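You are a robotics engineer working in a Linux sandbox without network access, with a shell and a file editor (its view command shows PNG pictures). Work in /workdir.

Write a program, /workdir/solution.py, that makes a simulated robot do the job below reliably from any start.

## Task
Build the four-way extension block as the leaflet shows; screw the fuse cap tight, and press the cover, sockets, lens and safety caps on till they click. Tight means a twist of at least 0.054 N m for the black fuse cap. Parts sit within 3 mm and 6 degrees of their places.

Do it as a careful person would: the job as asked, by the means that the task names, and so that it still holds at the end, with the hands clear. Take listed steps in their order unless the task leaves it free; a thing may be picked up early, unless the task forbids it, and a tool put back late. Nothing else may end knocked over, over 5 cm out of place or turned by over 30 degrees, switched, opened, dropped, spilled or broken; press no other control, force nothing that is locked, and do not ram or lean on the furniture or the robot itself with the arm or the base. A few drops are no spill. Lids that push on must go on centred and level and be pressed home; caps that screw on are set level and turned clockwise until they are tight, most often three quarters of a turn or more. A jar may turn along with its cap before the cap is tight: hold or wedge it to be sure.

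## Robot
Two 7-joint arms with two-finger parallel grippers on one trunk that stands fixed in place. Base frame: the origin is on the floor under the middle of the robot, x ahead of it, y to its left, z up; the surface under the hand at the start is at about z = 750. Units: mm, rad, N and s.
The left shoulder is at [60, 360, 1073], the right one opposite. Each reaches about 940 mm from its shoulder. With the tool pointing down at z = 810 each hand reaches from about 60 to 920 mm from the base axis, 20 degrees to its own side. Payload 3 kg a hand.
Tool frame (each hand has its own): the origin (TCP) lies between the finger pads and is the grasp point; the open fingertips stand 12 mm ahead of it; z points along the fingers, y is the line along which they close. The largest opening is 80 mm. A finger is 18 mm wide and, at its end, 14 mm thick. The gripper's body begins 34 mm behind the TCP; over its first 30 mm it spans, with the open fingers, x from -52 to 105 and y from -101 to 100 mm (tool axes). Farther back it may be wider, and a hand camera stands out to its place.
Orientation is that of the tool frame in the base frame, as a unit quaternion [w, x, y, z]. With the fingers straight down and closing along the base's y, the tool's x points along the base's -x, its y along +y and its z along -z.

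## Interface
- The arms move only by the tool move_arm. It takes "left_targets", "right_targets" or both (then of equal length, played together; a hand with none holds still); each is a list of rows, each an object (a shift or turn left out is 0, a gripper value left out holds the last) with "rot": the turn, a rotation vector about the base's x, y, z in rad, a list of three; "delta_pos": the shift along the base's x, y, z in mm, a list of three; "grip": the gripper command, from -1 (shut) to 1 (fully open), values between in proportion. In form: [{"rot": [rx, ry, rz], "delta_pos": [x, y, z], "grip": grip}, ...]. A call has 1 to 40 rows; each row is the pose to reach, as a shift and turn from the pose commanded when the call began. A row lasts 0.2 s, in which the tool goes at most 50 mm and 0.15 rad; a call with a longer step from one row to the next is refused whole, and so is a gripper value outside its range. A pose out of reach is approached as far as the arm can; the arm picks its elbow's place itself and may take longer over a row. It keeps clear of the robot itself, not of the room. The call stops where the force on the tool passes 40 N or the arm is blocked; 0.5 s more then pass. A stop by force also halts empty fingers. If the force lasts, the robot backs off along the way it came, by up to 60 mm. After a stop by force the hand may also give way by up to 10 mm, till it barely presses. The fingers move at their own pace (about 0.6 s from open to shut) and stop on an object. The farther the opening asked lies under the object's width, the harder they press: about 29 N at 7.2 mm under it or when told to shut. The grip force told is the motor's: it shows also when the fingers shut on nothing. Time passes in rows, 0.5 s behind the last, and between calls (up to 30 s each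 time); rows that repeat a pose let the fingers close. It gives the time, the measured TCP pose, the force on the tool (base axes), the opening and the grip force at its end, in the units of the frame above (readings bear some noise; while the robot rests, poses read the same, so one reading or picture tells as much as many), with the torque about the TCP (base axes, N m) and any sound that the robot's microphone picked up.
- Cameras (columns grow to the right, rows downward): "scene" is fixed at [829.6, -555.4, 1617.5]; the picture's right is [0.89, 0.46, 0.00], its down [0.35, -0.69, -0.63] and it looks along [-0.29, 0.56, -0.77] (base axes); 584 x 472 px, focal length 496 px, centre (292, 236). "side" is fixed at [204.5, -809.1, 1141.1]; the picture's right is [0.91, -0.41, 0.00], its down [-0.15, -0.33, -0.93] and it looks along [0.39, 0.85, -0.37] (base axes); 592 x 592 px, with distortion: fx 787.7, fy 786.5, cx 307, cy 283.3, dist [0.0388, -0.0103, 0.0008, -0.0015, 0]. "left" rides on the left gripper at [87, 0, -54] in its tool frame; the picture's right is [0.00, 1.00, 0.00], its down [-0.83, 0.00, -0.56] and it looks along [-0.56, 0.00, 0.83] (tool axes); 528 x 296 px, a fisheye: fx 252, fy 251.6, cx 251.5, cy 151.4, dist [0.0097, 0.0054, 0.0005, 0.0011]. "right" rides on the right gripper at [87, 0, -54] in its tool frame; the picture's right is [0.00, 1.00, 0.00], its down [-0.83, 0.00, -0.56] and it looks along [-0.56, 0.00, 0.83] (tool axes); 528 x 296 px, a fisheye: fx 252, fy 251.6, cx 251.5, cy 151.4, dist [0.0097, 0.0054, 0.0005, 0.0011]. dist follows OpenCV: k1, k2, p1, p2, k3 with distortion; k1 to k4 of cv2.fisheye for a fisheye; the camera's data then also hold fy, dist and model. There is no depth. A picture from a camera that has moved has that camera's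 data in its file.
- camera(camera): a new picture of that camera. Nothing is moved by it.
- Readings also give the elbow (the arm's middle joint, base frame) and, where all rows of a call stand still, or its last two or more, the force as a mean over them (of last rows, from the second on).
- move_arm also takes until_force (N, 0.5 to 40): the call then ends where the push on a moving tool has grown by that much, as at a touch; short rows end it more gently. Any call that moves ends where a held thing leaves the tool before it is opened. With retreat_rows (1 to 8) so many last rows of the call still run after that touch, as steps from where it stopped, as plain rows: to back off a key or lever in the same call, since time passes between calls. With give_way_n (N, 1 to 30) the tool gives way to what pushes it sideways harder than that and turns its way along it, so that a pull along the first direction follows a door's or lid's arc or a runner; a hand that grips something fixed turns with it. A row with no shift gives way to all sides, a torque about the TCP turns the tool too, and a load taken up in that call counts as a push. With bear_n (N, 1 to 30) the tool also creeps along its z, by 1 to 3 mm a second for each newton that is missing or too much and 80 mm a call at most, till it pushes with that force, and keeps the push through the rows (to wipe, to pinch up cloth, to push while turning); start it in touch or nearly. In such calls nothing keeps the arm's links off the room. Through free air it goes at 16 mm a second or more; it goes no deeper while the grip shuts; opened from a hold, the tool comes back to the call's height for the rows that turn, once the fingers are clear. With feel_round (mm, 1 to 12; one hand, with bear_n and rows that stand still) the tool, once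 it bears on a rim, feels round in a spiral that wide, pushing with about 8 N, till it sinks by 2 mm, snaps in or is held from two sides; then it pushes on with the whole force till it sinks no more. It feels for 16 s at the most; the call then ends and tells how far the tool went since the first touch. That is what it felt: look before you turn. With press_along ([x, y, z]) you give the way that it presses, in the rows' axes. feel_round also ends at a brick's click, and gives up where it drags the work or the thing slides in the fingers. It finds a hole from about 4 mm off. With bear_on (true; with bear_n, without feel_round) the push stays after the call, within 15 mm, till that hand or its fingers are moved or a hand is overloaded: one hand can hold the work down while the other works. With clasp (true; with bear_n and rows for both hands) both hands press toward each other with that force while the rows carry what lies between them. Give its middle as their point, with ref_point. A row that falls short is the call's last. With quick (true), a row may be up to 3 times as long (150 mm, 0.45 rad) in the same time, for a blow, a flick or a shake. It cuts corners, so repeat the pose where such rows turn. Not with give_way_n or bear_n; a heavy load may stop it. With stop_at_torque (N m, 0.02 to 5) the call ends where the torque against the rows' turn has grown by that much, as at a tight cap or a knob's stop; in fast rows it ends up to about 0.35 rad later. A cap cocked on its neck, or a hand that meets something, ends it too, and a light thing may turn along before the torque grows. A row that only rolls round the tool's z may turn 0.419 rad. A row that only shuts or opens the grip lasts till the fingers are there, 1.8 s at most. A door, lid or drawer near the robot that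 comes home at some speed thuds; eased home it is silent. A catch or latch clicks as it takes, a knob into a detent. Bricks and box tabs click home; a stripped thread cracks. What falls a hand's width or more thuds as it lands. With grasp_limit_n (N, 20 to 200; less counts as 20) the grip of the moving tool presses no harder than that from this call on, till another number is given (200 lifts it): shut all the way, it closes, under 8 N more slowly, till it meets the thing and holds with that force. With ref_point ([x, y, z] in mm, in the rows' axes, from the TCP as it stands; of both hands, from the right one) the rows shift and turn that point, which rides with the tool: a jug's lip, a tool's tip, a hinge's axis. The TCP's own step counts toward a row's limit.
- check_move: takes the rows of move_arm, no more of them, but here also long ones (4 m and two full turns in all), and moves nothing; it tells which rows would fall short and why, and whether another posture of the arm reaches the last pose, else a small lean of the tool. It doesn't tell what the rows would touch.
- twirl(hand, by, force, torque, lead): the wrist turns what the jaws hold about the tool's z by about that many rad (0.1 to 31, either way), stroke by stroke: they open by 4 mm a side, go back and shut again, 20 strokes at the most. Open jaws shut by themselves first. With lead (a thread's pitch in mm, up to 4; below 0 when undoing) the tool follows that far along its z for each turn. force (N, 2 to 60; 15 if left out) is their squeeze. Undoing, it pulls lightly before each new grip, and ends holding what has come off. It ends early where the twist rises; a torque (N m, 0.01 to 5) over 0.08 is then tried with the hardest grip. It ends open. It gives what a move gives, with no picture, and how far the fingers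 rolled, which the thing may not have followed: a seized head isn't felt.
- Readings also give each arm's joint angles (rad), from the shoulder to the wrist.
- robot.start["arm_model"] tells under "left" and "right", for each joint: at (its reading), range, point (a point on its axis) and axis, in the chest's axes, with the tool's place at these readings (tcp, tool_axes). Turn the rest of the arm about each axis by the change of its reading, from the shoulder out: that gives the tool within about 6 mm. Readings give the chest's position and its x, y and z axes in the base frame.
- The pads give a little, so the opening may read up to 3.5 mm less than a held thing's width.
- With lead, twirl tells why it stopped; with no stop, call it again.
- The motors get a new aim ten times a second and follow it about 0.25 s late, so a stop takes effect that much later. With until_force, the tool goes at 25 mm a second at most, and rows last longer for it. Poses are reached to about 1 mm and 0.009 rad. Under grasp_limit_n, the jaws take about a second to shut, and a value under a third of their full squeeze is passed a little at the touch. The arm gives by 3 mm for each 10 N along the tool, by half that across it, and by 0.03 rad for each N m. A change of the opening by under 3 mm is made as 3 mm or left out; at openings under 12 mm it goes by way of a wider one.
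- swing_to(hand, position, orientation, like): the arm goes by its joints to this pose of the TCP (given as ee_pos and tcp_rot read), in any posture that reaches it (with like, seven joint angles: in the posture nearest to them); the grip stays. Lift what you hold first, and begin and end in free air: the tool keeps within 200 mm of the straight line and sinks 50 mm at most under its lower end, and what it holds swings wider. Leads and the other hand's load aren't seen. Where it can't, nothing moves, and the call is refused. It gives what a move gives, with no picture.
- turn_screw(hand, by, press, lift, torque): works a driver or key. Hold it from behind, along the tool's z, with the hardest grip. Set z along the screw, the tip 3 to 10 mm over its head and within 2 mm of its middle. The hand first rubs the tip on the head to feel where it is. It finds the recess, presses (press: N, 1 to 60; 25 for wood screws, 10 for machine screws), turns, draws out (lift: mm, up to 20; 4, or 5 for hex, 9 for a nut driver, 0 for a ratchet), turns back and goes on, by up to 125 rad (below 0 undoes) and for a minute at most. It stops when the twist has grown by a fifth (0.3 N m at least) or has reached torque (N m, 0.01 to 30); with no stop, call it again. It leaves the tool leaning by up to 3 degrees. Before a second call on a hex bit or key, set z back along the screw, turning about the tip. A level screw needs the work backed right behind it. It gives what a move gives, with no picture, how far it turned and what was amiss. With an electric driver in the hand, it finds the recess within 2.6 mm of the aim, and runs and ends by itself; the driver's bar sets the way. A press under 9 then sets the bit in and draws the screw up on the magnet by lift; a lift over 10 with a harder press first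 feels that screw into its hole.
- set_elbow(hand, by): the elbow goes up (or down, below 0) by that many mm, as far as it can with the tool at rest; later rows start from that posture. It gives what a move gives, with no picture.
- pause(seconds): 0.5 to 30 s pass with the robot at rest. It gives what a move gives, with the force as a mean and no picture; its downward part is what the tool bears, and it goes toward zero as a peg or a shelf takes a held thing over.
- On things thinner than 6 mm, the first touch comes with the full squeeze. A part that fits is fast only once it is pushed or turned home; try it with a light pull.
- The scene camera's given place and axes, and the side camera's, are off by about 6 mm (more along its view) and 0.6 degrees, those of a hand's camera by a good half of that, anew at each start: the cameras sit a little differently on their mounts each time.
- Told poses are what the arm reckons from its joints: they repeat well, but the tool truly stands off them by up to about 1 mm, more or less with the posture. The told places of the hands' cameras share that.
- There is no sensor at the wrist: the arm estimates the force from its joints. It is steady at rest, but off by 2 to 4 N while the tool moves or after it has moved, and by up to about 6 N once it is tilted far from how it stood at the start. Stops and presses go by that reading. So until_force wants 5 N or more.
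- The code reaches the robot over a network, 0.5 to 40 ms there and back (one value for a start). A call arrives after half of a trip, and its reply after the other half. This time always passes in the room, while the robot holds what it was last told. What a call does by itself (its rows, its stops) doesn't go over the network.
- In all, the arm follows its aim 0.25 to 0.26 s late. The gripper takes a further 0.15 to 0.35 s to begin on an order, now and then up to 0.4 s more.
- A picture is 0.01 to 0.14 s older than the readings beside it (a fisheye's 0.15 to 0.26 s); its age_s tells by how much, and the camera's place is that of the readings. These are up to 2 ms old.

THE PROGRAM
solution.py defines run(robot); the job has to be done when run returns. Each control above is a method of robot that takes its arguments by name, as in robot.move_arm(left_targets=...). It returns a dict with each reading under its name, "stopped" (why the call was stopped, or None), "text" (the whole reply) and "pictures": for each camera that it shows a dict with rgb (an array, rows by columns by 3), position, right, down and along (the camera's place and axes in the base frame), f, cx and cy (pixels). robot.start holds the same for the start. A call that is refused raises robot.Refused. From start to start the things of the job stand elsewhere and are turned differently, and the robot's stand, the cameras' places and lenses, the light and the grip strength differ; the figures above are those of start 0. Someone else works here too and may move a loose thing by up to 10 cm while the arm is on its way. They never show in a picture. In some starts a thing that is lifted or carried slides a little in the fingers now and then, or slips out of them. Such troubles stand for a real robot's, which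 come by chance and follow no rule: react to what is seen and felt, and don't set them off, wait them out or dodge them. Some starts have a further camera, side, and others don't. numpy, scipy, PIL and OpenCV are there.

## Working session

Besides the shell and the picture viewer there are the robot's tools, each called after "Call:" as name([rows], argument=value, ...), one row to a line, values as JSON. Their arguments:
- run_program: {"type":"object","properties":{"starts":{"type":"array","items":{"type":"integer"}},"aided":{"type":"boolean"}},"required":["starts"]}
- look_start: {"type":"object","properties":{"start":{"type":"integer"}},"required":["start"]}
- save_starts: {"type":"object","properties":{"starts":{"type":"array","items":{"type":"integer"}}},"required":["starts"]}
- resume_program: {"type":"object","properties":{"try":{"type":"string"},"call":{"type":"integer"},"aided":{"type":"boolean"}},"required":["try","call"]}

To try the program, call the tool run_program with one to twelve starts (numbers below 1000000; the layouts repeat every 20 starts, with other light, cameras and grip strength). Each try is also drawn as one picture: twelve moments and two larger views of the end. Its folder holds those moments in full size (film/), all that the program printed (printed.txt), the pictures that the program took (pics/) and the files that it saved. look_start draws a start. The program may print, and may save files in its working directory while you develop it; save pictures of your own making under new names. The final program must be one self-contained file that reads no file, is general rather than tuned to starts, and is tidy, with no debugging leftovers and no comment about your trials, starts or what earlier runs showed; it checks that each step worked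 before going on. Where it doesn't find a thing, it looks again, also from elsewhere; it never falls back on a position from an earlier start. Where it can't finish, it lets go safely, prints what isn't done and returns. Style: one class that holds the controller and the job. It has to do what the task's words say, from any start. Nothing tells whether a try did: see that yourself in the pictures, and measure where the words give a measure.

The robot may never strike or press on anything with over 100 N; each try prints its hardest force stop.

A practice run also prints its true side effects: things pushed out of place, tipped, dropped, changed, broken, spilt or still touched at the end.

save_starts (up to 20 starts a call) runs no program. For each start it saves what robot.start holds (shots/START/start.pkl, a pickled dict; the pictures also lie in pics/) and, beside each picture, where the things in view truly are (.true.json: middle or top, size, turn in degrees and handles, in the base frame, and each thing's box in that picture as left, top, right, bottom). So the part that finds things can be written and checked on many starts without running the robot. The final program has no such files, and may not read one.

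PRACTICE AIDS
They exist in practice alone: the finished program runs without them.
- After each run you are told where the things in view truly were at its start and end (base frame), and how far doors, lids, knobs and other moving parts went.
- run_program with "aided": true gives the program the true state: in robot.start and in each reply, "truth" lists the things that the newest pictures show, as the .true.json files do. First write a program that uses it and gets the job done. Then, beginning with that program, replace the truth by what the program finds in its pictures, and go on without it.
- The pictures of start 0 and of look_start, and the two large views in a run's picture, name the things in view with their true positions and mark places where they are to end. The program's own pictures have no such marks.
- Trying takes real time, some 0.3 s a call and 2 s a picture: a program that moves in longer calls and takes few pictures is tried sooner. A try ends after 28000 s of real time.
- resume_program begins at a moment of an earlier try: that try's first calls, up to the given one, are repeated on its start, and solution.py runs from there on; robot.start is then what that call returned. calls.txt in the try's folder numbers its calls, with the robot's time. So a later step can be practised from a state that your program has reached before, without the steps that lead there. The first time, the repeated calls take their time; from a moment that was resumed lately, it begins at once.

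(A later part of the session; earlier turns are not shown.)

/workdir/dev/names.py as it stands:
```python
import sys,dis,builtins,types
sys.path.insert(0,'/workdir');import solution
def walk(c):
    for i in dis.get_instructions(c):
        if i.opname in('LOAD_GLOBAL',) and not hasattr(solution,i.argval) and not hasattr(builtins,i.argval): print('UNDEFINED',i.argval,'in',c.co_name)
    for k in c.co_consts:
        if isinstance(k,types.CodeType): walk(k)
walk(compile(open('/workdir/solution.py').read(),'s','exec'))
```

```bash
cd /workdir && sed -n 1,370p src/d_job.py
```

```text
# ----------------------------------------------------------------------------------- arms

UPPER_ARM, FOREARM, LONGEST_STRETCH = 327, 393, 710
ROLL_MIDDLE, ROLL_RANGE = -0.785, 2.6
MEETING = 480, -60, TABLE_Z + 230
PARKED = [0, -0.76, 0, 2.88, 0, 1.02, 0]
# The joints' shares in a swivel of the elbow, and the third joint's angle that keeps it a little inward.
SWIVEL = np.array([-0.8, 0, 1, 0, -0.85, 0, -0.45])
TUCKED = -0.32


def wrist_of(arm, tool):
    """For a tool pose: the wrist's distance from the shoulder and, with the elbow up, the last joint's angle."""
    shoulder = carry(inverse(tool), arm.shoulder) + (0, 0, 207)
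    stretch = np.hypot(length(shoulder[:2]) - 88, shoulder[2])
    slope = np.arccos(np.clip((stretch ** 2 + FOREARM ** 2 - UPPER_ARM ** 2) / (2 * FOREARM * stretch), 0.3, 1))
    forearm = shoulder + stretch * np.tan(slope) * tool[2, :3]
    return stretch, wrapped(arm.side * np.arctan2(forearm[1], forearm[0]), ROLL_MIDDLE)


def effort(arm, tool):
    """How awkward a tool pose, and the way down to it, is for the arm; infinite out of reach."""
    stretch, roll = wrist_of(arm, tool)
    roll_range = ROLL_RANGE - 0.6 * (tool[2, 2] > -0.5)
    if max(stretch, wrist_of(arm, raised(tool, 60))[0]) > LONGEST_STRETCH or abs(roll - ROLL_MIDDLE) > roll_range:
        return np.inf
    crossing = max(-arm.side * tool[1, 3] - 180, 0)
    return 0.04 * roll ** 2 + stretch / 2000 + max(stretch - 685, 0) / 50 + crossing / 30


def fingers_of(arm, tool):
    return [(FINGER, tool @ spin(z=turn) @ shift(y=arm.opening / 2)) for turn in (0, np.pi)]


def has_room(tool, width, obstacles):
    return not any(collide(*pair) for pair in itertools.product(obstacles, hand_bodies(tool, width)))


def approach(arm, kind, grip, pose, obstacles):
    """The easiest of a part's like poses at which the hand has room for a grip: (effort, pose)."""
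    poses = like_poses(kind, pose)
    for cost, n in sorted((effort(arm, like @ grip.frame), n) for n, like in enumerate(poses)):
        if cost < np.inf and has_room(poses[n] @ grip.frame, grip.width, obstacles):
            return cost, poses[n]
    return np.inf, None


def offer(arm, hold):
    """The tool pose, pointing across to the other arm, that holds a part out as upright as can be; or None."""
    lean = arm.side * max(np.arcsin(np.clip(hold.frame[2, 2], -1, 1)), 0)
    tools = [shift(*MEETING) @ spin(x=lean) @ spin(z=yaw * DEG) @ hold.frame for yaw in range(0, 360, 15)]
    tools = [tool for tool in tools if abs(tool[0, 2]) < 0.1 and arm.side * tool[1, 2] < 0.1]
    return min((tool for tool in tools if effort(arm, tool) < np.inf), key=lambda tool: effort(arm, tool), default=None)


def within_reach(arm, tool):
    """The tool pose, drawn toward the shoulder as far as it takes to reach it."""
    for _ in range(200):
        if wrist_of(arm, tool)[0] > LONGEST_STRETCH + 3:
            tool = shift(*3 * unit(arm.shoulder[:2] - tool[:2, 3])) @ tool
    return tool


def posture_of(arm, tool):
    """A tool pose as x, y, z, lean about x and y, and yaw; the yaw is one that the wrist can make."""
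    axis = np.cross((0, 0, -1), tool[:3, 2])
    lean = unit(axis) * np.arctan2(length(axis), -tool[2, 2])
    level = spin(*-lean) @ tool @ DOWN
    outward = np.arctan2(*(tool[:2, 3] - arm.shoulder[:2])[::-1])
    yaw = wrapped(np.arctan2(level[1, 0], level[0, 0]), outward + arm.side * wrist_of(arm, tool)[1])
    return np.r_[tool[:3, 3], lean[:2], yaw]


def tool_at(posture):
    return shift(*posture[:3]) @ spin(*posture[3:5]) @ spin(z=posture[5]) @ DOWN


# ------------------------------------------------------------------------------------ job

TOUCH_N, PRESS_N = 7, 30
CAP_TORQUE, CAP_PITCH, CAP_TURNS = 0.12, 1.5, 3
SLIPS = (0, 0), (4, 0), (-4, 0), (0, 4), (0, -4)
SPIRAL = np.reshape([(0.16 * angle * np.sin(angle), 0.16 * angle * np.cos(angle))
                     for angle in np.sqrt(np.arange(1, 61) * 9.0)], (-1, 3, 2))


class Job:
    """Drives both arms and keeps track of the block, the loose parts and the fitted ones."""

    def __init__(self, robot):
        self.robot = robot
        self.arms = [Record(name=name, side=side, mount=MOUNT, gain=None, block=None, held=None,
                            shoulder=np.add(robot.start["chest position"], robot.start["arm_model"][name]["point"][0]))
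                     for name, side in (("left", 1), ("right", -1))]
        self.block = shift(z=TABLE_Z + BOARD_THICKNESS)
        self.loose, self.fitted, self.decoys = [], [], []
        self.covered = np.mgrid[-100:215:5, -440:440:5, 0:1].reshape(3, -1).T
        self.clicks, self.lost_at = 0, np.zeros(3)
        self.note(robot.start)
        for arm in self.arms:
            arm.aim = arm.pose

    def run(self):
        try:
            self.find_block()
            self.take_stock()
            for kind, goal in LEAFLET[len(self.fitted):]:
                self.fit(kind, goal)
            print("The extension block is built.")
        except (RuntimeError, self.robot.Refused) as trouble:
            print(f"Stopped: {trouble}. Not fitted: {', '.join(kind.name for kind, _ in LEAFLET[len(self.fitted):])}.")
        for arm in self.arms:
            with contextlib.suppress(RuntimeError, self.robot.Refused):
                if arm.held:
                    self.set_down(arm, arm.held.way.source)
                self.park(arm)

    # ---- moving

    def note(self, reply):
        """Takes the readings of a reply."""
        for arm in self.arms:
            arm.pose = shift(*reply[arm.name + "_ee_pos"])
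            arm.pose[:3, :3] = Rotation.from_quat(np.roll(reply[arm.name + "_tcp_rot"], -1)).as_matrix()
            arm.opening, arm.joints = reply[arm.name + "_opening"], np.array(reply[arm.name + "_joint angles"])
            if arm.held and arm.opening < min(arm.held.opening - 3, 0.6 * arm.held.opening):
                arm.held = None
        self.listen(reply)

    def listen(self, reply):
        self.clicks += any(line.startswith("heard") and ("snap" in line or "click" in line)
                           for line in reply["text"].splitlines())

    def move(self, arm, poses, opening=None, touching=False, **options):
        """Plays tool poses as rows and tells whether they ran to their end.

        arm.aim is where the last command puts the tool in free air; readings there correct it."""
        steps = [step_between(arm.aim, pose) for pose in poses]
        grip = {} if opening is None else {"grip": min(opening, 80) / 40 - 1}
        rows = [{"delta_pos": step[:3].tolist(), "rot": step[3:].tolist(), **grip} for step in steps]
        reply = self.robot.move_arm(**{arm.name + "_targets": rows}, **options)
        self.note(reply)
        finished = not reply["stopped"] and "out of reach" not in reply["text"]
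        error = step_between(poses[-1], arm.pose)
        share = 1 if not finished else 0 if touching else 1 if length(error[:3]) > 2 else 0.3
        arm.aim = nudge(poses[-1], share * error)
        return finished

    def swing(self, arm, tool, joints):
        """Goes by the joints to a tool pose, in the posture nearest to the given one."""
        orientation = np.roll(Rotation.from_matrix(tool[:3, :3]).as_quat(), 1)
        with contextlib.suppress(self.robot.Refused):
            self.note(self.robot.swing_to(hand=arm.name, position=tool[:3, 3].tolist(),
                                          orientation=orientation.tolist(), like=list(map(float, joints))))
            arm.aim = arm.pose

    def clear_above(self, arm, tool):
        """The tool pose, raised till the hand and what it holds pass over everything."""
        bodies = hand_bodies(tool, arm.opening) + ([(arm.held.body, tool @ arm.held.pose)] if arm.held else [])
        lowest = min(carry(pose, body.corners)[:, 2].min() for body, pose in bodies)
        highest = max(carry(pose, body.corners)[:, 2].max() for body, pose in self.things())
        return raised(tool, max(highest + 12 - lowest, 0))

    def travel(self, arm, target, opening=None):
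        """Goes up, across and down to a tool pose, and tells whether it got there."""
        start, end = posture_of(arm, arm.aim), posture_of(arm, target)
        count = int(max(length(end[:3] - start[:3]) / 38, length(end[3:] - start[3:]) / 0.13)) + 2
        across = [within_reach(arm, self.clear_above(arm, tool_at(posture)))
                  for posture in np.linspace(start, end, count)]
        corners = [arm.aim, *across]
        path = [pose for leg in zip(corners, corners[1:]) for pose in straight(*leg)]
        for n in range(0, len(path), 10):
            if not self.move(arm, path[n:n + 10], opening):
                return False
            if abs(arm.joints[2] - TUCKED) > 0.25:
                self.swing(arm, arm.aim, arm.joints + (TUCKED - arm.joints[2]) * SWIVEL)
        return misfit(FINGER, path[-1], target) < 0.5 or self.move(arm, straight(arm.aim, target), opening)

    def lower(self, arm, target, force, stride=2.0):
        """Sinks to a tool pose, or till the push grows by force; gives the height left over it."""
        self.move(arm, straight(arm.aim, target, stride)[:40], touching=True, until_force=force)
        return arm.pose[2, 3] - target[2, 3]

    def set_opening(self, arm, opening):
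        if not self.move(arm, [arm.aim], opening, touching=True):
            self.move(arm, [arm.aim], opening, touching=True)

    def rise(self, arm, by):
        self.move(arm, straight(arm.aim, raised(arm.aim, by), 15))

    def park(self, arm):
        """Takes a hand out of the other one's way."""
        rest = shift(*arm.shoulder + (300, 10 * arm.side, -50)) @ DOWN
        if misfit(FINGER, arm.pose, rest) > 10:
            self.travel(arm, within_reach(arm, raised(self.clear_above(arm, arm.aim), 30)))
            self.swing(arm, rest, PARKED)
        if misfit(FINGER, arm.pose, rest) > 10 and not self.travel(arm, rest):
            raise RuntimeError(f"the {arm.name} arm is blocked")

    def other(self, arm):
        return self.arms[arm is self.arms[0]]

    # ---- seeing

    def things(self, block=None, without=None):
        """The block and the loose parts, as (body, pose)."""
        block = self.block if block is None else block
        return [(BASE.body, block), *[(kind.body, block @ goal) for kind, goal in self.fitted],
                *[(item.body, item.pose) for item in self.loose if item is not without]]

    def ground(self, place):
        """The height of the table, the mat or the block at a place."""
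        x, y = np.subtract(place, self.block[:2, 3]) @ self.block[:2, :2]
        if abs(x) < BASE.body.high[0] and abs(y) < BASE.body.high[1]:
            return self.block[2, 3] + DECKS[len(self.fitted)]
        on_mat = BOARD.low[0] < x < BOARD.high[0] and abs(y) < BOARD.high[1]
        return self.block[2, 3] - (0 if on_mat else BOARD_THICKNESS)

    def look(self, arm):
        """A new view from a hand at rest."""
        self.note(self.robot.pause(seconds=0.5))
        reply = self.robot.camera(camera=arm.name)
        self.listen(reply)
        view = view_of(reply["pictures"][arm.name])
        view.tool = view.eye @ inverse(MOUNT)
        view.tool[:3, 3] = arm.pose[:3, 3]
        view.eye = view.tool @ arm.mount
        view.gain = white_balance(view) if arm.gain is None else arm.gain
        view.screens = fingers_of(arm, view.tool)
        if all(other.gain is not None for other in self.arms):
            shown = pixels_at(view.image, project(view.lens, carry(inverse(view.eye) @ self.block, self.covered)))
            self.covered = self.covered[likeness(shown * view.gain, "mat") < 0.6]
        return view

    def look_from(self, arm, tool, opening=80):
        self.park(self.other(arm))
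        self.travel(arm, within_reach(arm, self.clear_above(arm, tool)), opening)
        return self.look(arm)

    def find_pads(self, arm, view):
        """Roughly places a hand's camera by where it shows the open finger pads."""
        guesses = [view.tool @ MOUNT @ shift(*offset) @ inverse(MOUNT)
                   for offset in itertools.product((-4, 0, 4), (-4, 0, 4), (-10, 0, 10))]
        bare = Record(**{**vars(view), "eye": view.tool @ MOUNT, "screens": []})
        pads = clearest(measure([bare], OPEN_PADS, guess, (6, 6, 6, 1e-4, 1e-4, 1e-4), reaches=(7, 5, 3, 2))
                        for guess in guesses)
        arm.mount = inverse(pads.pose) @ bare.eye
        view.eye = view.tool @ arm.mount

    def find_block(self):
        """Looks over the table for the base, then measures it with each hand."""
        for x, y in ((560, 130), (560, -60), (640, 280), (400, 200), (400, -200), (620, -280)):
            arm = self.arms[y < 0]
            view = self.look_from(arm, shift(x, y, TABLE_Z + 220) @ DOWN)
            self.find_pads(arm, view)
            found = search(view, BASE.stances, lambda place: TABLE_Z + BOARD_THICKNESS, np.array([x + 60, y]), 300, tries=6)
            if found and found[0].score > CLEAR and all(self.calibrate(arm, found[0].pose) for arm in self.arms):
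                self.block = nudge(self.arms[0].block, step_between(*[arm.block for arm in self.arms]) / 2)
                return
        raise RuntimeError("the base was not found")

    def calibrate(self, arm, block):
        """Finds how the camera sits on a hand, and where that hand has the base, from views all round."""
        views, arm.block = [], block
        for y, z, yaw in ((60, 210, 0), (105, 130, 0), (105, 80, 60), (105, 80, -90), (105, 110, -165)):
            tool = shift(*carry(arm.block, (0, 0, z)) + (0, arm.side * y, 0)) @ spin(z=arm.side * yaw * DEG) @ DOWN
            views.append(self.look_from(arm, tool))
            if len(views) == 1:
                self.find_pads(arm, views[0])
            sights = [sight(view, BASE.body) for view in views] + [(view, OPEN_PADS, []) for view in views]

            def mount_and_block(step):
                return nudge(np.eye(4), step[:6]) @ arm.mount, nudge(arm.block, step[6:])

            def place(step):
                mount, base = mount_and_block(step)
                return [inverse(view.tool @ mount) @ base for view in views] + [inverse(mount)] * len(views)

            spread = (1, 1, 1, 0.006, 0.006, 0.006, 8, 8, 2, 1e-4, 1e-4, 0.03)
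            fit = fit_edges(sights, place, spread, (7, 5, 4, 3, 2, 2))
            arm.mount, arm.block = mount_and_block(fit.unknowns)
        arm.gain, arm.home = views[0].gain, arm.block
        return fit.quality > 0.4

    def survey(self):
        """Views of the whole work place, one by one."""
        for arm in self.arms[::-1]:
            for x, y in ((50, 130), (50, 350), (-140, 350), (-140, 130)):
                yield self.look_from(arm, shift(*self.block[:3, 3] + (x, arm.side * y, 150)) @ DOWN)

    def spot(self, kind, views, fallen=False):
        """Adds the parts of a kind that are still missing, as far as the views show them."""
        stances = kind.stances + kind.falls if fallen else kind.stances
        tries = 14 if fallen and kind is FUSE else 8 if kind is SOCKET else 2 + fallen
        found = [item for view in views for item in
                 search(view, stances, self.ground, carry(view.tool, (-35, 0, 0))[:2], 210, self.things(), tries)]
        home = raised(self.block @ LEAFLET[len(self.fitted)][1], 3)
        found += [measure(views, kind.body, home, FREE, self.things(), reaches=WIDE)] if fallen else []
        for item in found:
            item.kind, item.examined = kind, fallen
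            item.score *= 0.7 ** self.doubts(item) * (1 + 0.4 * (fallen and length(middle(item) - self.lost_at) < 130))
        for item in apart(found)[:self.missing(kind) + fallen]:
            if self.missing(kind) and (not fallen or self.examine(item)):
                self.loose.append(item)
            elif self.missing(kind):
                self.doubt(item)

    def doubt(self, item):
        """Gives up a finding that a closer look has not borne out."""
        self.decoys.append(middle(item))
        self.forget(item)

    def doubts(self, item):
        """How often a closer look at this place has shown nothing."""
        return sum(length(middle(item) - place) < 15 for place in self.decoys)

    def examine(self, item):
        """Finds how a part that may have fallen lies, from views all round; tells whether it is there."""
        kind, centre, others = item.kind, middle(item), self.things()
        arm = min(self.arms, key=lambda arm: length(arm.shoulder - centre))
        yaw = np.arctan2(*(centre - arm.shoulder)[1::-1]) + arm.side * ROLL_MIDDLE
        views = [self.look_from(arm, shift(*centre) @ shift(z=45) @ spin(z=yaw + arm.side * turn) @ DOWN)
                 for turn in (-2, 0, 2)]
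        guesses = [guess for view in views for way in kind.stances + kind.falls
                   for guess in search(view, [way], self.ground, centre[:2], 25 + kind.body.span.max() / 4, others, 2)]
        lying, leaning = ([measure(views, guess.body, guess.pose, spread, others, reaches=WIDE * 2)
                           for guess in [item, *guesses]] for spread in (FLAT, ASKEW))
        found = [seen for seen in [*lying, *leaning, polished(views, clearest(leaning), others)]
                 if seen.score > 0.8 * CLEAR and stands_free(seen, others)]
        for seen in lying:
            seen.score *= 1.15
        if found:
            seen = max(found, key=lambda seen: seen.score * seen.support ** 0.5)
            item.body, item.pose = seen.body, seen.pose
        return bool(found)

    def missing(self, kind):
        return sum(other is kind for other, _ in LEAFLET[len(self.fitted):]) - len(self.stock(kind))

    def stock(self, kind):
        return [item for item in self.loose if item.kind is kind]

    def forget(self, item):
        self.loose = [other for other in self.loose if other is not item]

    def take_stock(self, lost=None):
        """Finds the loose parts, beginning with those that are hardest to mistake."""
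        views, self.loose = list(self.survey()), []
        for kind in (COVER, SWITCH, GREEN, BLUE, BROWN, SAFETY_CAP, SOCKET, LENS, INLET, FUSE_CAP, FUSE):
            if self.missing(kind) and kind is not lost:
                self.spot(kind, views)
        if lost:
            self.spot(lost, views, fallen=True)

    def track_block(self, arm, view, screen):
        """Measures the block anew by its outermost parts that sit fast; a screen (body, pose) hides some of it."""
        members = [(BASE, np.eye(4)), *self.fitted]
        fast = [n for n, (kind, _) in enumerate(members) if kind is COVER or kind is SOCKET] or [0]
        things = [*self.things(arm.block), screen]
        sights = [sight(view, things[n][0], things[:n] + things[n + 1:]) for n in fast]

        def fit_from(start, spread, support=20):
            fit = fit_edges(sights, lambda step: [back @ nudge(start, step) @ members[n][1] for n in fast], spread)
            return Record(pose=nudge(start, fit.unknowns), score=fit.quality * min(1, fit.support / support),
                          support=max(fit.support, support))

        flat, back = levelled(arm.block, arm.home[2, 3]), inverse(view.eye)
        seen = clearest(fit_from(start, (1, 1, 0.2, 1e-4, 1e-4, 0.005)) for start in (flat, arm.home))
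        seen = unless_beaten(seen, [fit_from(shift(x, y, 1) @ flat, (3, 3, 1.5, 0.01, 0.03, 0.015), seen.support)
                                    for x, y in ((0, 0), (0, 7), (0, -7), (5, 0), (-5, 0))])
```

```bash
cd /workdir && sed -n 371,740p src/d_job.py
```

```text
        if seen.score > CLEAR:
            arm.block = seen.pose

    def track_held(self, arm, view):
        """Measures how the part sits in the fingers: as it was gripped, unless it clearly slid."""
        held = arm.held

        def fit_from(pose, spread):
            return measure([view], held.body, pose, spread, self.things(arm.block), frame=view.tool)

        gripped = view.tool @ held.gripped
        seen = unmoved = fit_from(gripped, (0.5, 0.3, 0.1, 1e-3, 1e-3, 1e-3))
        sunk = [fit_from(raised(gripped, -drop), (0.4, 0.3, 1.5, 1e-3, 1e-3, 1e-3)) for drop in (0, 3, 7)]
        seen = unless_beaten(seen, sunk)
        seen = unless_beaten(seen, [fit_from(shift(*x * view.tool[:3, 0]) @ seen.pose, (2, 0.3, 0.2, 1e-3, 1e-3, 1e-3))
                                    for x in (-4, 0, 4)])
        if held.body.span[:2].min() > BROAD:
            seen = unless_beaten(seen, [fit_from(view.tool @ spin(y=turn) @ inverse(view.tool) @ seen.pose,
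                                                 (2, 0.3, 1, 1e-3, 0.1, 1e-3)) for turn in (-0.1, 0, 0.1)])
        held.pose = inverse(view.tool) @ seen.pose
        if seen is not unmoved:
            held.gripped = held.pose

    # ---- planning

    def obstacles(self, item):
        return [(BOARD, self.block), (SURROUNDINGS, self.block), *self.things(without=item)]

    def transfer(self, arms, item, start, end, final, also=()):
        """The cheapest way to take a part from one pose, also clear of some bodies there, to another."""
        obstacles, best = self.obstacles(item), Record(cost=np.inf, arm=None, item=item)
        for grip, arm in itertools.product(item.kind.grips, arms):
            straight_on = grip.exact and (grip.frame[2, 2] < -0.999 or item.kind is not FUSE_CAP)
            if grip.cost >= best.cost or final and not straight_on:
                continue
            taking, source = approach(arm, item.kind, grip, start, [*also, *obstacles])
            if grip.cost + taking < best.cost:
                leaving, target = approach(arm, item.kind, grip, end, obstacles)
                if grip.cost + taking + leaving < best.cost:
                    best = Record(cost=grip.cost + taking + leaving, arm=arm, item=item, grip=grip, source=source,
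                                  target=inverse(self.block) @ target, final=final, onward=None)
        return best

    def pick_ups(self, arms, item, pinches, cost):
        """The ways in which a hand has room to pick up a fallen part from above, the handiest first."""
        obstacles, ways = self.obstacles(item), []
        for hold, source, arm in itertools.product(pinches, like_poses(item.kind, item.pose), arms):
            tool = source @ hold.frame
            if tool[2, 2] < -0.68:
                extra = hold.cost + effort(arm, tool) + 6 * (1 + tool[2, 2]) + 4 * abs(tool[2, 1])
                ways.append(Record(cost=cost + extra, arm=arm, item=item, grip=hold, source=source, final=False))
        for way in sorted(ways, key=lambda way: way.cost):
            if way.cost < np.inf and has_room(way.source @ way.grip.frame, way.grip.width, obstacles):
                yield way

    def rescue(self, arms, item, goal):
        """A way to pass a fallen part to the other hand, which takes it the right way up; else into the open."""
        kind = item.kind
        places = [place @ spin(z=turn) for place in itertools.islice(self.free_places(item), 0, 9, 3)
                  for turn in (0, np.pi)]
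        for way in self.pick_ups(arms, item, kind.holds, 20):
            way.offer = offer(way.arm, way.grip)
            for end in [] if way.offer is None else [goal] if kind.tippy else places:
                way.onward = self.transfer([self.other(way.arm)], item, way.offer @ inverse(way.grip.frame), end,
                                           kind.tippy, hand_bodies(way.offer, way.grip.width))
                if way.onward.arm:
                    return way
        foot = np.r_[middle(item)[:2], carry(item.pose, item.body.corners)[:, 2].min()]
        for way in self.pick_ups(arms, item, kind.fetches, 30):
            for place in self.free_places(item, 32):
                end = shift(*place[:3, 3] - foot) @ way.source
                if effort(way.arm, end @ way.grip.frame) < np.inf:
                    way.target, way.onward = inverse(self.block) @ end, None
                    return way
        return Record(cost=np.inf, arm=None, item=item)

    def free_places(self, item, margin=14):
        """Poses on bare mat where a part can be set down, the handiest for both arms first."""
        body, others = item.kind.body, self.things(without=item)
        places = [self.block @ shift(x, y) for x in (-76, 0, 90, 130, 180) for y in range(-400, 401, 40)]
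        for pose in sorted(places, key=lambda pose: max(length(pose[:3, 3] - arm.shoulder) for arm in self.arms)):
            covered = carry(inverse(pose) @ self.block, self.covered)[:, :2]
            if not (np.abs(covered) < body.span[:2] / 2 + margin).all(1).any() and not any(
                    collide((body, pose), other) for other in others):
                yield pose

    def plan(self, arms, item, goal):
        """The next transfer for a part: to its goal, or to a place where it can be gripped anew."""
        goal = self.block @ goal
        best = self.transfer(arms, item, item.pose, goal, True)
        detour = 12 if item.kind.tippy else 2
        tries = 3 if best.cost > detour + 1 else 0
        for place in self.free_places(item) if tries else ():
            first = self.transfer(arms, item, item.pose, place, False)
            if first.cost < np.inf:
                first.cost += detour + self.transfer(self.arms, item, place, goal, True).cost
            best = min(best, first, key=lambda way: way.cost)
            tries -= 1 if first.cost < np.inf else 0.2
            if tries <= 0:
                break
        return best if best.cost < np.inf else self.rescue(arms, item, goal)

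    # ---- taking

    def settle(self, views, item):
        """A loose part's pose from two views: level on what bears it, unless it clearly leans."""
        others, centre = self.things(without=item), middle(item)
        ray = (centre - views[0].eye[:3, 3]) / (centre[2] - views[0].eye[2, 3])
        poses = [levelled(shift(*(z + way.rest[2, 3] - item.pose[2, 3]) * ray) @ item.pose @ inverse(way.rest), z)
                 @ spin(z=turn) @ way.rest
                 for way in stances_near(item) for z in levels_near(self.ground, centre) for turn in (0, np.pi)]
        flat = clearest(measure(views, item.body, pose, (3, 3, 0.15, 1e-4, 1e-4, 0.15), others, reaches=WIDE)
                        for pose in poses)
        leaning = [measure(views, item.body, shift(*z * ray) @ item.pose, FREE, others, reaches=WIDE)
                   for z in (-6, 0, 6)]
        return unless_beaten(flat, leaning, 1.1 if item.body.span[:2].min() > BROAD else 1.4)

    def confirm(self, view, item):
        """Updates a loose part's pose from a close view; tells whether it shows clearly."""
        others, radius = self.things(without=item), 20 + item.body.span.max() / 4
        seen = clearest([measure([view], item.body, shift(*slip) @ item.pose, FLAT, others) for slip in SLIPS]
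                        + search(view, stances_near(item), self.ground, middle(item)[:2], radius, others))
        there = seen.score > (0.8 if item.examined else 1.2) * CLEAR
        if there:
            item.body, item.pose = seen.body, seen.pose
        return there

    def look_for(self, arm, kind):
        """Looks round under a hand for a part that is not where it was thought to be."""
        self.lost_at = np.r_[arm.pose[:2, 3], self.block[2, 3]]
        views = [self.look_from(arm, shift(*self.lost_at) @ spin(z=arm.side * yaw) @ shift(-30, 0, 150) @ DOWN)
                 for yaw in (-1.6, 0)]
        self.spot(kind, views, fallen=True)

    def take(self, way, goal):
        """Looks closely at a part and picks it up; gives the transfer begun, or None."""
        arm, item, expected = way.arm, way.item, middle(way.item)
        above = raised(way.source @ way.grip.frame, 55)
        asides = sorted((above @ spin(z=turn) for turn in (-0.8, 0.8)),
                        key=lambda tool: abs(wrist_of(arm, tool)[1] - ROLL_MIDDLE))
        first = self.look_from(arm, asides[self.doubts(item) % 2])
        if not self.confirm(first, item):
            return self.doubt(item)
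        limit, way = way.cost + 2, self.plan([arm], item, goal)
        if way.cost > limit or length(middle(item) - expected) > 20:
            return None
        second = self.look_from(arm, raised(way.source @ way.grip.frame, 25), way.grip.width + 14)
        item.pose = self.settle([first, second], item).pose
        seen = measure([second], item.body, item.pose, (1, 1, 0.01, 1e-4, 1e-4, 0.03), self.things(without=item))
        if seen.score < (FAINT if item.examined else 0.85 * CLEAR):
            return self.doubt(item)
        item.pose = seen.pose
        way = self.plan([arm], item, goal)
        return way if way.cost < limit + 2 and self.pinch(way) else None

    def pinch(self, way):
        """Lowers the fingers round a measured part and lifts it; tells whether they got it."""
        arm, tool = way.arm, way.source @ way.grip.frame
        if not self.travel(arm, raised(tool, 22), way.grip.width + 9) or self.lower(arm, tool, TOUCH_N, 4) > 2.5:
            self.rise(arm, 30)
            self.take_stock(way.item.kind)
            return False
        self.grasp(way, tool)
        self.forget(way.item)
        self.rise(arm, 25)
        return arm.held is not None

    def grasp(self, way, tool):
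        """Closes the fingers near a tool pose; they stay shut only where they meet the part's width."""
        arm, grip = way.arm, way.grip
        self.set_opening(arm, 0)
        if abs(arm.opening - grip.width + 0.7) > min(2.5, grip.width / 2):
            self.set_opening(arm, max(arm.opening, grip.width) + 8)
            return
        offset = step_between(np.eye(4), inverse(arm.pose) @ tool) * (1, 0, 1, 0, 1, 0)
        pose = nudge(np.eye(4), offset) @ inverse(grip.frame)
        arm.held = Record(body=way.item.kind.body, pose=pose, gripped=pose, way=way, opening=arm.opening)

    def hand_over(self, way):
        """Passes a part from the hand that picked it up to the other one; gives the onward transfer, or None."""
        giver, onward, taker = way.arm, way.onward, way.onward.arm
        self.bring(giver, way.offer)
        if not giver.held:
            return None
        frame = way.grip.frame @ inverse(way.offer) @ onward.source @ onward.grip.frame
        pose = giver.pose @ giver.held.pose
        if self.travel(taker, pose @ frame @ shift(z=-90), onward.grip.width + 14):
            self.move(taker, straight(taker.aim, pose @ frame @ shift(z=-28), 20))
            view = self.look(taker)
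            seen = measure([view], way.item.kind.body, pose, (1, 1, 1, 0.02, 0.02, 0.02), fingers_of(giver, giver.pose))
            tool = (seen.pose if seen.score > CLEAR else pose) @ frame
            self.lower(taker, tool, TOUCH_N, 4)
            self.grasp(onward, tool)
        leaver = giver if taker.held else taker
        leaver.held = None
        self.set_opening(leaver, max(leaver.opening + 8, 13))
        self.move(leaver, straight(leaver.aim, leaver.aim @ shift(z=-80), 20))
        self.park(leaver)
        if taker.held:
            onward.source = next(self.free_places(way.item), way.source)
            return onward
        self.set_down(giver, way.source)
        return None

    # ---- fitting

    def bring(self, arm, tool):
        """Carries the held part to a tool pose; an arm that is hindered starts afresh from its rest."""
        for _ in range(2):
            if self.travel(arm, tool) or not arm.held:
                return
            self.park(arm)
        raise RuntimeError(f"the {arm.name} arm is blocked")

    def line_up(self, arm, target, heights):
        """Brings the held part over a pose on the block; gives the tool pose that seats it, or None."""
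        for height in heights:
            if arm.held:
                self.bring(arm, raised(arm.block @ target @ inverse(arm.held.pose), height))
            view = self.look(arm)
            if not arm.held:
                return None
            self.track_held(arm, view)
            self.track_block(arm, view, (arm.held.body, view.tool @ arm.held.pose))
        return arm.block @ target @ inverse(arm.held.pose)

    def rub(self, arm, seat, offsets):
        """Slides the held part through offsets from its seat under a light push; tells whether it sank."""
        height = arm.pose[2, 3]
        self.move(arm, [shift(x, y, height - seat[2, 3] - 1.8) @ seat for x, y in offsets], touching=True)
        return arm.pose[2, 3] < height - 0.6

    def insert(self, arm, kind, seat):
        """Lowers the held part into its place, feeling round where it catches; tells whether it is in."""
        clicks, pressed = self.clicks, 0
        self.move(arm, straight(arm.aim, raised(seat, kind.travel + 3)))
        for arc in [None, *SPIRAL]:
            if not arm.held:
                return False
            if arc is not None and not self.rub(arm, seat, arc):
                continue
            left = self.lower(arm, shift(z=seat[2, 3] - arm.aim[2, 3] - 4) @ arm.aim, TOUCH_N) - 4
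            if kind.clicks and left < kind.slack and self.clicks == clicks:
                self.press(arm)
                pressed += 1
            if self.clicks > clicks or pressed > 1 or left < kind.slack and not kind.clicks:
                return True
        return pressed > 0

    def press(self, arm, force=PRESS_N):
        self.lower(arm, raised(arm.aim, -20), force, 1.0)

    def release(self, arm):
        """Takes the load off the fingers, opens them and rises."""
        arm.held = None
        self.move(arm, [shift(*arm.pose[:3, 3] - arm.aim[:3, 3]) @ arm.aim], touching=True)
        self.set_opening(arm, max(arm.opening + 8, 13))
        self.rise(arm, 35)

    def set_down(self, arm, pose):
        """Leaves the held part at a pose on the table."""
        seat = self.line_up(arm, inverse(arm.block) @ pose, [22])
        if seat is not None:
            self.lower(arm, raised(seat, -5), TOUCH_N)
        if arm.held:
            kind = arm.held.way.item.kind
            self.loose += [] if kind.tippy else [Record(kind=kind, body=kind.body, pose=pose, examined=False)]
            self.release(arm)

    def twirl(self, arm, by):
        """Turns the fuse cap; gives how far the fingers rolled and whether the twist stopped them."""
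        reply = self.robot.twirl(hand=arm.name, by=by, torque=CAP_TORQUE, lead=float(np.sign(by)) * CAP_PITCH)
        self.note(reply)
        arm.aim = arm.pose
        return reply["fingers rolled"], "torque" in (reply["stopped"] or "")

    def screw_tight(self, arm):
        """Runs the cap down its whole thread and gives it a last twist; tells whether it is tight."""
        rolled = 0
        for _ in range(8):
            turn, stopped = self.twirl(arm, 24)
            rolled += turn
            if arm.opening < 5:
                return False
            if stopped and turn < 0.5 and rolled > (CAP_TURNS - 0.7) * 2 * np.pi:
                self.set_opening(arm, 0)
                self.move(arm, [arm.aim @ spin(z=0.03 * n) for n in range(1, 6)], touching=True)
                return True
            if stopped and turn < 0.5:
                self.twirl(arm, -rolled - 0.5)
                rolled = 0
        return False

    def prod(self, arm, point):
        """Presses on a point of the block with the shut fingers."""
        ways = [shift(*carry(arm.block, point)) @ spin(z=yaw) @ grip.frame
                for grip in PRODS for yaw in np.arange(4) * np.pi / 4]
        tool = min(ways, key=lambda tool: effort(arm, tool) + 30 * (1 + tool[2, 2]))
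        self.travel(arm, raised(tool, 12), 0)
        self.lower(arm, raised(tool, -4), TOUCH_N)
        self.press(arm, PRESS_N + 5)
        self.rise(arm, 35)

    def inspect(self, arm, kind, goal):
        """Where a part that was let go at its goal has come to lie, or None if it is not there."""
        view = self.look(arm)
        self.track_block(arm, view, (kind.body, arm.block @ goal))
        home, others, tip = arm.block @ goal, self.things(arm.block), min(kind.travel / kind.body.span[1], 0.2)
        seen = measure([view], kind.body, home, (1.5, 1.5, 0.3, 1e-3, 1e-3, 0.04), others)
        rivals = [measure([view], kind.body, home @ shift(z=share * kind.travel) @ spin(x=turn), FREE, others)
                  for share, turn in ((0, 0), (1, 0), (0.5, tip), (0.5, -tip))]
        seen = unless_beaten(seen, [rival for rival in rivals if rival.pose[2, 3] > home[2, 3] - 2], 1.5)
        return seen if seen.score > FAINT else None

    def mount(self, way):
        """Brings the held part home; tells whether it sits there as it should."""
        arm, kind, clicks = way.arm, way.item.kind, self.clicks
        for heights in ((30, 6), (6,), (6,)):
            seat = self.line_up(arm, way.target, np.add(heights, kind.travel))
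            if seat is None:
                return False
            if self.insert(arm, kind, seat):
                break
        else:
            if arm.held:
                self.set_down(arm, way.source)
            return False
        fast = self.screw_tight(arm) if kind is FUSE_CAP else False
        self.release(arm)
        seen = self.inspect(arm, kind, way.target)
        sits = seen is not None and misfit(kind.body, seen.pose, arm.block @ way.target) < 3.5
        for y in (-53, 78, -153) if kind is COVER else (0,):
            if sits and kind.clicks and self.clicks == clicks:
                self.prod(arm, carry(way.target, (0, y, kind.body.high[2])))
        if self.clicks > clicks if kind.clicks else fast if kind is FUSE_CAP else sits:
            return True
        if seen is not None:
            self.loose.append(Record(kind=kind, body=kind.body, pose=seen.pose, examined=True))
        return False

    def fit(self, kind, goal):
        """Does one step of the leaflet.  Of like parts, one that lies at the goal goes first, then the lowest."""
        for _ in range(12):
            there = [item for item in self.stock(kind) if length((item.pose - self.block @ goal)[:3, 3]) < 30]
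            ways = [self.plan(self.arms, item, goal) for item in there or self.stock(kind)]
            first = min(ways, key=lambda way: way.cost + way.item.pose[2, 3] / 10, default=None)
            if first is None or first.arm is None:
                self.take_stock(kind)
                continue
            way = self.take(first, goal)
            if way and way.onward:
                way = self.hand_over(way)
            if way and not way.final:
                self.set_down(way.arm, self.block @ way.target)
            elif way and self.mount(way):
                self.fitted.append((kind, goal))
                return
            if self.missing(kind):
                self.look_for((way or first).arm, kind)
        raise RuntimeError(f"the {kind.name} could not be fitted")


PRODS = grips("y", 0, 0)


def run(robot):
    Job(robot).run()
```

```bash
cd /workdir && cat dev/build.sh dev/ed.py dev/f.sh && cat dev/tail.py && ls runs | tail -30
```

```text
#!/bin/bash
# usage: build.sh [extra python lines]
cd /workdir; cat src/[a-d]_*.py dev/tail.py > solution.py; for l in "$@"; do echo "$l" >> solution.py; done; python3 dev/names.py
class F:
    def __init__(s,p): s.p=p if p.startswith('/') else '/workdir/'+p;s.s=open(s.p).read()
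    def rep(s,a,b,n=1):
        assert s.s.count(a)==n,(s.s.count(a),a)
        s.s=s.s.replace(a,b);open(s.p,'w').write(s.s);return s
    def between(s,a,b,new):
        i=s.s.index(a);j=s.s.index(b,i);s.s=s.s[:i]+new+s.s[j:];open(s.p,'w').write(s.s);return s
G,K,V,J,T=F('src/a_geom.py'),F('src/b_kit.py'),F('src/c_vision.py'),F('src/d_job.py'),F('dev/tail.py')
f () 
{ 
    awk -F'[][]' -v a=$2 -v b=$3 '$2>=a&&$2<=b' runs/$1/log.txt | grep -v -E "$4" | sed -E 's/-0\.0/0/g; s/ 0\.0/ 0/g' | cut -c1-190;
    echo
}

# ======== dev only
import pickle,time,traceback,os,sys
np.set_printoptions(precision=1,suppress=True,linewidth=220)
LOG=None;VIEWS=[];CALLS=[0];TRUTH={};JOB=[None]
KEYS={'inlet':'inlet','switch':'switch','brown rail':'brown','green rail':'green c','blue rail':'blue c','cover':'block cover','fuse':'cartridge','fuse cap':'fuse cap','lens':'lens','socket':'socket','safety cap':'safety','base':'block base'}
ALLK=[BASE,INLET,SWITCH,BROWN,GREEN,BLUE,COVER,FUSE,FUSE_CAP,LENS,SOCKET,SAFETY_CAP]
def log(*a):
    if LOG: print(f'[{CALLS[0]}]',*a,file=LOG,flush=True)
def fs(s): return '('+' '.join(f'{v:.1f}' for v in s[:3])+'|'+' '.join(f'{v/DEG:.1f}' for v in s[3:])+')'
def fp(p): return fs(step_between(np.eye(4),p))
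def fv(v): return '('+' '.join(f'{x:.1f}' for x in v)+')'
def kind_by_body(b): return [k for k in ALLK if k.body is b or any(w.body is b for w in k.stances)][0]
def tr(body,pose):
    k=kind_by_body(body);m=carry(pose,(k.body.low+k.body.high)/2)
    L=[t for t in TRUTH.get('now',[]) if KEYS[k.name] in t['name'] and 'centre' in t]
    if not L: return ''
    t=min(L,key=lambda t:length(m-t['centre']));p=360/k.turns
    return f"T-err{fv(m-t['centre'])} yaw {(np.arctan2(pose[1,0],pose[0,0])/DEG-t['yaw']-90+p/2)%p-p/2:.0f} Ttilt {t['tilt']}"
def truths(v,k): return [t for t in (v.truth or []) if KEYS[k.name] in t['name'] and 'yaw' in t]
SLIPAT=[None];RNG=[None]
def slip(f,kw):
    h='left' if 'left_targets' in kw else 'right';arm=JOB[0].arms[h=='right'];key=h+'_targets'
    who=[x.name for x in traceback.extract_stack()]
    if not arm.held or not('bring' in who or 'pinch' in who): return f(**kw)
    name=arm.held.way.item.kind.name
    if 'pinch' in who:
        SLIPAT[0]=None
        if SLIP.get(name,0)>0 and not arm.held.way.onward and (not ONBLOCK or arm.held.way.final and (name!='socket' or RNG[0].random()<.6)):
            SLIP[name]-=1;SLIPAT[0]=RNG[0].uniform(*SLIPD)
            if ONBLOCK: w=arm.held.way;SLIPAT[0]=length((JOB[0].block@w.target-w.source)[:2,3])+(843-arm.pose[2,3])-RNG[0].uniform(5,ONBLOCK)
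    if SLIPAT[0] is None: return f(**kw)
    rows=kw[key];P=np.array([[0,0,0]]+[r['delta_pos'] for r in rows]);d=np.cumsum(length(np.diff(P,axis=0)))
    if d[-1]<SLIPAT[0]: SLIPAT[0]-=d[-1];return f(**kw)
    k=int(np.searchsorted(d,SLIPAT[0]));SLIPAT[0]=None
    rows=[dict(r) for r in rows[:k+2]]
    for r in rows[max(k-1,0):]: r['grip']=max(arm.opening+7,13)/40-1
    CALLS[0]+=1;f(**{key:rows});o=f(**{key:[{'grip':-1}]});o['stopped']='EMULATED: the held thing left the tool';return o
class Spy:
    def __init__(s,r): s.r=r;s.start=r.start;s.Refused=r.Refused
    def __getattr__(s,n):
        f=getattr(s.r,n)
        def g(**kw):
            try: o=slip(f,kw) if n=='move_arm' and SLIP else f(**kw)
            except s.Refused as e: log('REFUSED',n,str(e)[:200]);raise
            CALLS[0]+=1
            who=[x.name for x in traceback.extract_stack()[:-1] if hasattr(Job,x.name) and x.name not in('move','run','fit')]
            if n=='camera':
                if o.get('truth'): TRUTH['now']=o['truth']
                return o
            if n=='pause' and 'heard' not in o['text']: return o
            h=kw.get('hand') or ('left' if 'left_targets' in kw else 'right')
            extra=[t[:110] for t in o['text'].split('\n') if not t.startswith(('left_','right_','chest','time_s','left joints','right joints','stopped','stops so far'))]
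            st=o['stopped'] and ('touch' if 'as much as was asked' in o['stopped'] else o['stopped'][:150])
            log('  ' if who[-1:] not in(['travel'],['rise'],['swing']) or st or extra else '    ~','/'.join(who[-2:]),h[0],f"t{o['time_s']:.0f}",fv(o[h+'_ee_pos']),'F',fv(o[h+'_force']),'op',o[h+'_opening'],*(['E',fv(o[h+'_elbow']),np.round(o[h+'_joint angles'],2).tolist()] if ELBOW else [f"E{o[h+'_elbow'][1]:.0f}"]),st or '',extra or '')
            return o
        return g
def wrap(name,before=None,after=None):
    if not hasattr(Job,name): return
    f=getattr(Job,name)
    def g(self,*a,**k):
        c=before(self,*a,**k) if before else None
        r=f(self,*a,**k)
        if after: after(self,r,c,*a,**k)
        return r
    setattr(Job,name,g)
SHARED=[x for k in ALLK for x in [k,k.body]+[w.body for w in k.stances]+list(k.stances)]+[FINGER]
class Pk(pickle.Pickler):
    def persistent_id(s,o):
        if isinstance(o,Record):
            for k in ALLK:
                if o is k: return ('k',k.name)
                if o is k.body: return ('b',k.name)
                for i,w in enumerate(k.stances):
                    if o is w.body: return ('sb',k.name,i)
                    if o is w: return ('s',k.name,i)
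            if o is FINGER: return ('f',)
            if hasattr(o,'lens'): return ('v',{k:v for k,v in vars(o).items() if k not in('image','valid')})
class Up(pickle.Unpickler):
    def persistent_load(s,p):
        if p[0]=='f': return FINGER
        if p[0]=='v':
            v=view_of(p[1]['lens']);vars(v).update(p[1]);return v
        k=[k for k in ALLK if k.name==p[1]][0]
        return k if p[0]=='k' else k.body if p[0]=='b' else k.stances[p[2]] if p[0]=='s' else k.stances[p[2]].body
def dump(o,f):
    with open(f,'wb') as h: Pk(h).dump(o)
def undump(f): return Up(open(f,'rb')).load()
import io
def blob(o):
    b=io.BytesIO();Pk(b).dump(o);return b.getvalue()
def unblob(b): return Up(io.BytesIO(b)).load()
REC={'views':{},'states':{}}
def state(j,views=True): return {k:v for k,v in vars(j).items() if k not in('robot','fit') and (views or k!='survey_views')}
def a_look(j,v,c,arm):
    v.n=CALLS[0];v.hand=arm.name;v.truth=TRUTH.get('now');v.who='/'.join(x.name for x in traceback.extract_stack() if hasattr(Job,x.name) and x.name not in('run','look','look_from'))
    REC['views'][v.n]=blob((v,state(j,False)))
LAST=[]
_measure=measure
def measure(*a,**k):
    r=_measure(*a,**k);LAST.append(r);del LAST[300:-60];return r
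_fit=fit_edges;LF=[None]
def fit_edges(*a,**k):
    LF[0]=_fit(*a,**k);return LF[0]
def b_fit(j,kind,goal,*a):
    log('=====',kind.name,len(j.fitted),f'cpu {time.process_time():.0f}');REC['states'][CALLS[0]]=blob(state(j,False))
def install():
    wrap('look',None,a_look)
    wrap('fit',b_fit)
    wrap('calibrate',None,lambda j,r,c,arm,b:log('calib',arm.name,r,f'q{LF[0].quality:.2f}',fs(step_between(MOUNT,arm.mount)),fp(arm.block),tr(BASE.body,arm.block)))
    wrap('spot',lambda j,*a,**k:len(j.loose),lambda j,r,c,kind,*a,**k:[log('spot',kind.name,f'{i.score:.2f}',fp(i.pose)) for i in j.loose[c:]] or log('spot',kind.name,'NONE'))
    wrap('track_block',lambda *a:UB.clear(),lambda j,r,c,arm,*a:log(' block',*UB,fp(arm.block),tr(BASE.body,arm.block)))
    wrap('track_held',lambda j,arm,*a:(UB.clear(),arm.held.gripped)[1],lambda j,r,c,arm,v,*a:log(' held',*UB,fp(arm.held.pose@inverse(c)),tr(arm.held.body,v.tool@arm.held.pose)))
    wrap('settle',lambda *a:UB.clear(),lambda j,r,c,*a:log(' settle',*UB,fp(r.pose)))
    wrap('confirm',lambda *a:LAST.clear(),lambda j,r,c,v,it:log(' confirm',r,f'{max(i.score for i in LAST[:5]):.2f} {max(i.score for i in LAST):.2f}',fp(it.pose)))
    wrap('pinch',lambda j,w:log(' pinch',w.arm.name,'final' if w.final else 'RESCUE' if w.onward else 'RELAY',f'cost {w.cost:.1f} w{w.grip.width} s{LAST[-1].score:.2f}',fs(posture_of(w.arm,w.source@w.grip.frame)),'->',fs(posture_of(w.arm,w.offer if w.onward else j.block@w.target@w.grip.frame)),tr(w.item.body,w.source)),lambda j,r,c,w:r or log(' PINCH FAILED'))
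    wrap('examine',None,lambda j,r,c,it:log(' EXAMINE',r,it.kind.name,f'tilt {np.arccos(np.clip(it.pose[2,2],-1,1))/DEG:.0f}',fv(middle(it)),tr(it.body,it.pose)))
    wrap('hand_over',lambda j,w:log(' handover',f'w{w.onward.grip.width} cost {w.onward.cost:.1f}',fs(posture_of(w.onward.arm,w.onward.source@w.onward.grip.frame))),lambda j,r,c,w:r or log(' HANDOVER FAILED'))
    wrap('take',None,lambda j,r,c,*a:r or log(' TAKE FAILED',f'{LAST[-1].score:.2f}' if LAST else ''))
    wrap('insert',lambda j,arm,k,seat,*a:log(' seat',fv(seat[:3,3])),lambda j,r,c,*a:r or log(' INSERT FAILED'))
    wrap('inspect',None,lambda j,r,c,arm,k,g,*a:log(' inspect',UB[-1],*(['NONE'] if r is None else [fs(step_between(arm.block@g,r.pose)),f'misfit {misfit(k.body,r.pose,arm.block@g):.1f}']),tr(k.body,j.block@g)))
    wrap('screw_tight',lambda *a:log(' capyaw',[t['yaw'] for t in TRUTH.get('now',[]) if 'fuse cap' in t['name']]))
    wrap('mount',None,lambda j,r,c,*a:r or log(' MOUNT FAILED'))
UB=[]
_ub=unless_beaten
def unless_beaten(e,rv,*a):
    r=_ub(e,rv,*a);UB.append(f"{e.score:.2f}{'>' if r is e else '<<'}{clearest(rv).score if rv else 0:.2f}");return r
def run(robot):
    global LOG
    LOG=open('log.txt','w');install();j=JOB[0]=Job(Spy(robot));RNG[0]=np.random.default_rng(int(robot.start['left_ee_pos'][0]*10)+SEED)
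    if NSLIP: SLIP.update({str(k):1 for k in RNG[0].choice(POOL,NSLIP,replace=False)});log('SLIP',SLIP)
    try:
        if RESUME:
            R=pickle.load(open(RESUME[0],'rb'));vars(j).update(unblob(R['states'][RESUME[1]]) if RESUME[1] in R['states'] else unblob(R['views'][RESUME[1]])[1]);[vars(a).setdefault('examined',False) for a in j.loose];j.note(robot.start);CALLS[0]=RESUME[1]
            j.find_block=lambda:None;ts=j.take_stock
            def once(*a): del j.take_stock,j.find_block
            j.take_stock=once
        if STOP:
            def fit(*a):
                if len(j.fitted)>=STOP: raise RuntimeError('DEV STOP')
                Job.fit(j,*a)
            j.fit=fit
        if EXPERIMENT: EXPERIMENT(j)
        else: j.run()
    except Exception: log(traceback.format_exc());print(traceback.format_exc()[-600:])
    log('END',f'cpu {time.process_time():.0f}');pickle.dump(REC,open('rec.pkl','wb'))
ONBLOCK=0;RESUME=None;STOP=None;EXPERIMENT=None;ELBOW=False;SLIP={};SLIPD=(15,160);SEED=0;NSLIP=0;POOL=['inlet','switch','green rail','brown rail','cover','fuse','fuse cap','lens','socket','safety cap']
018_start83
019_start41
019_start44
019_start46
019_start49
019_start50
019_start75
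020_start46
020_start47
020_start51
020_start52
021_start47
022_start47
023_start47
024_start103
024_start105
024_start107
024_start108
024_start113
024_start114
024_start116
024_start117
024_start118
024_start119
025_start100
025_start101
025_start102
025_start104
025_start106
025_start109
```

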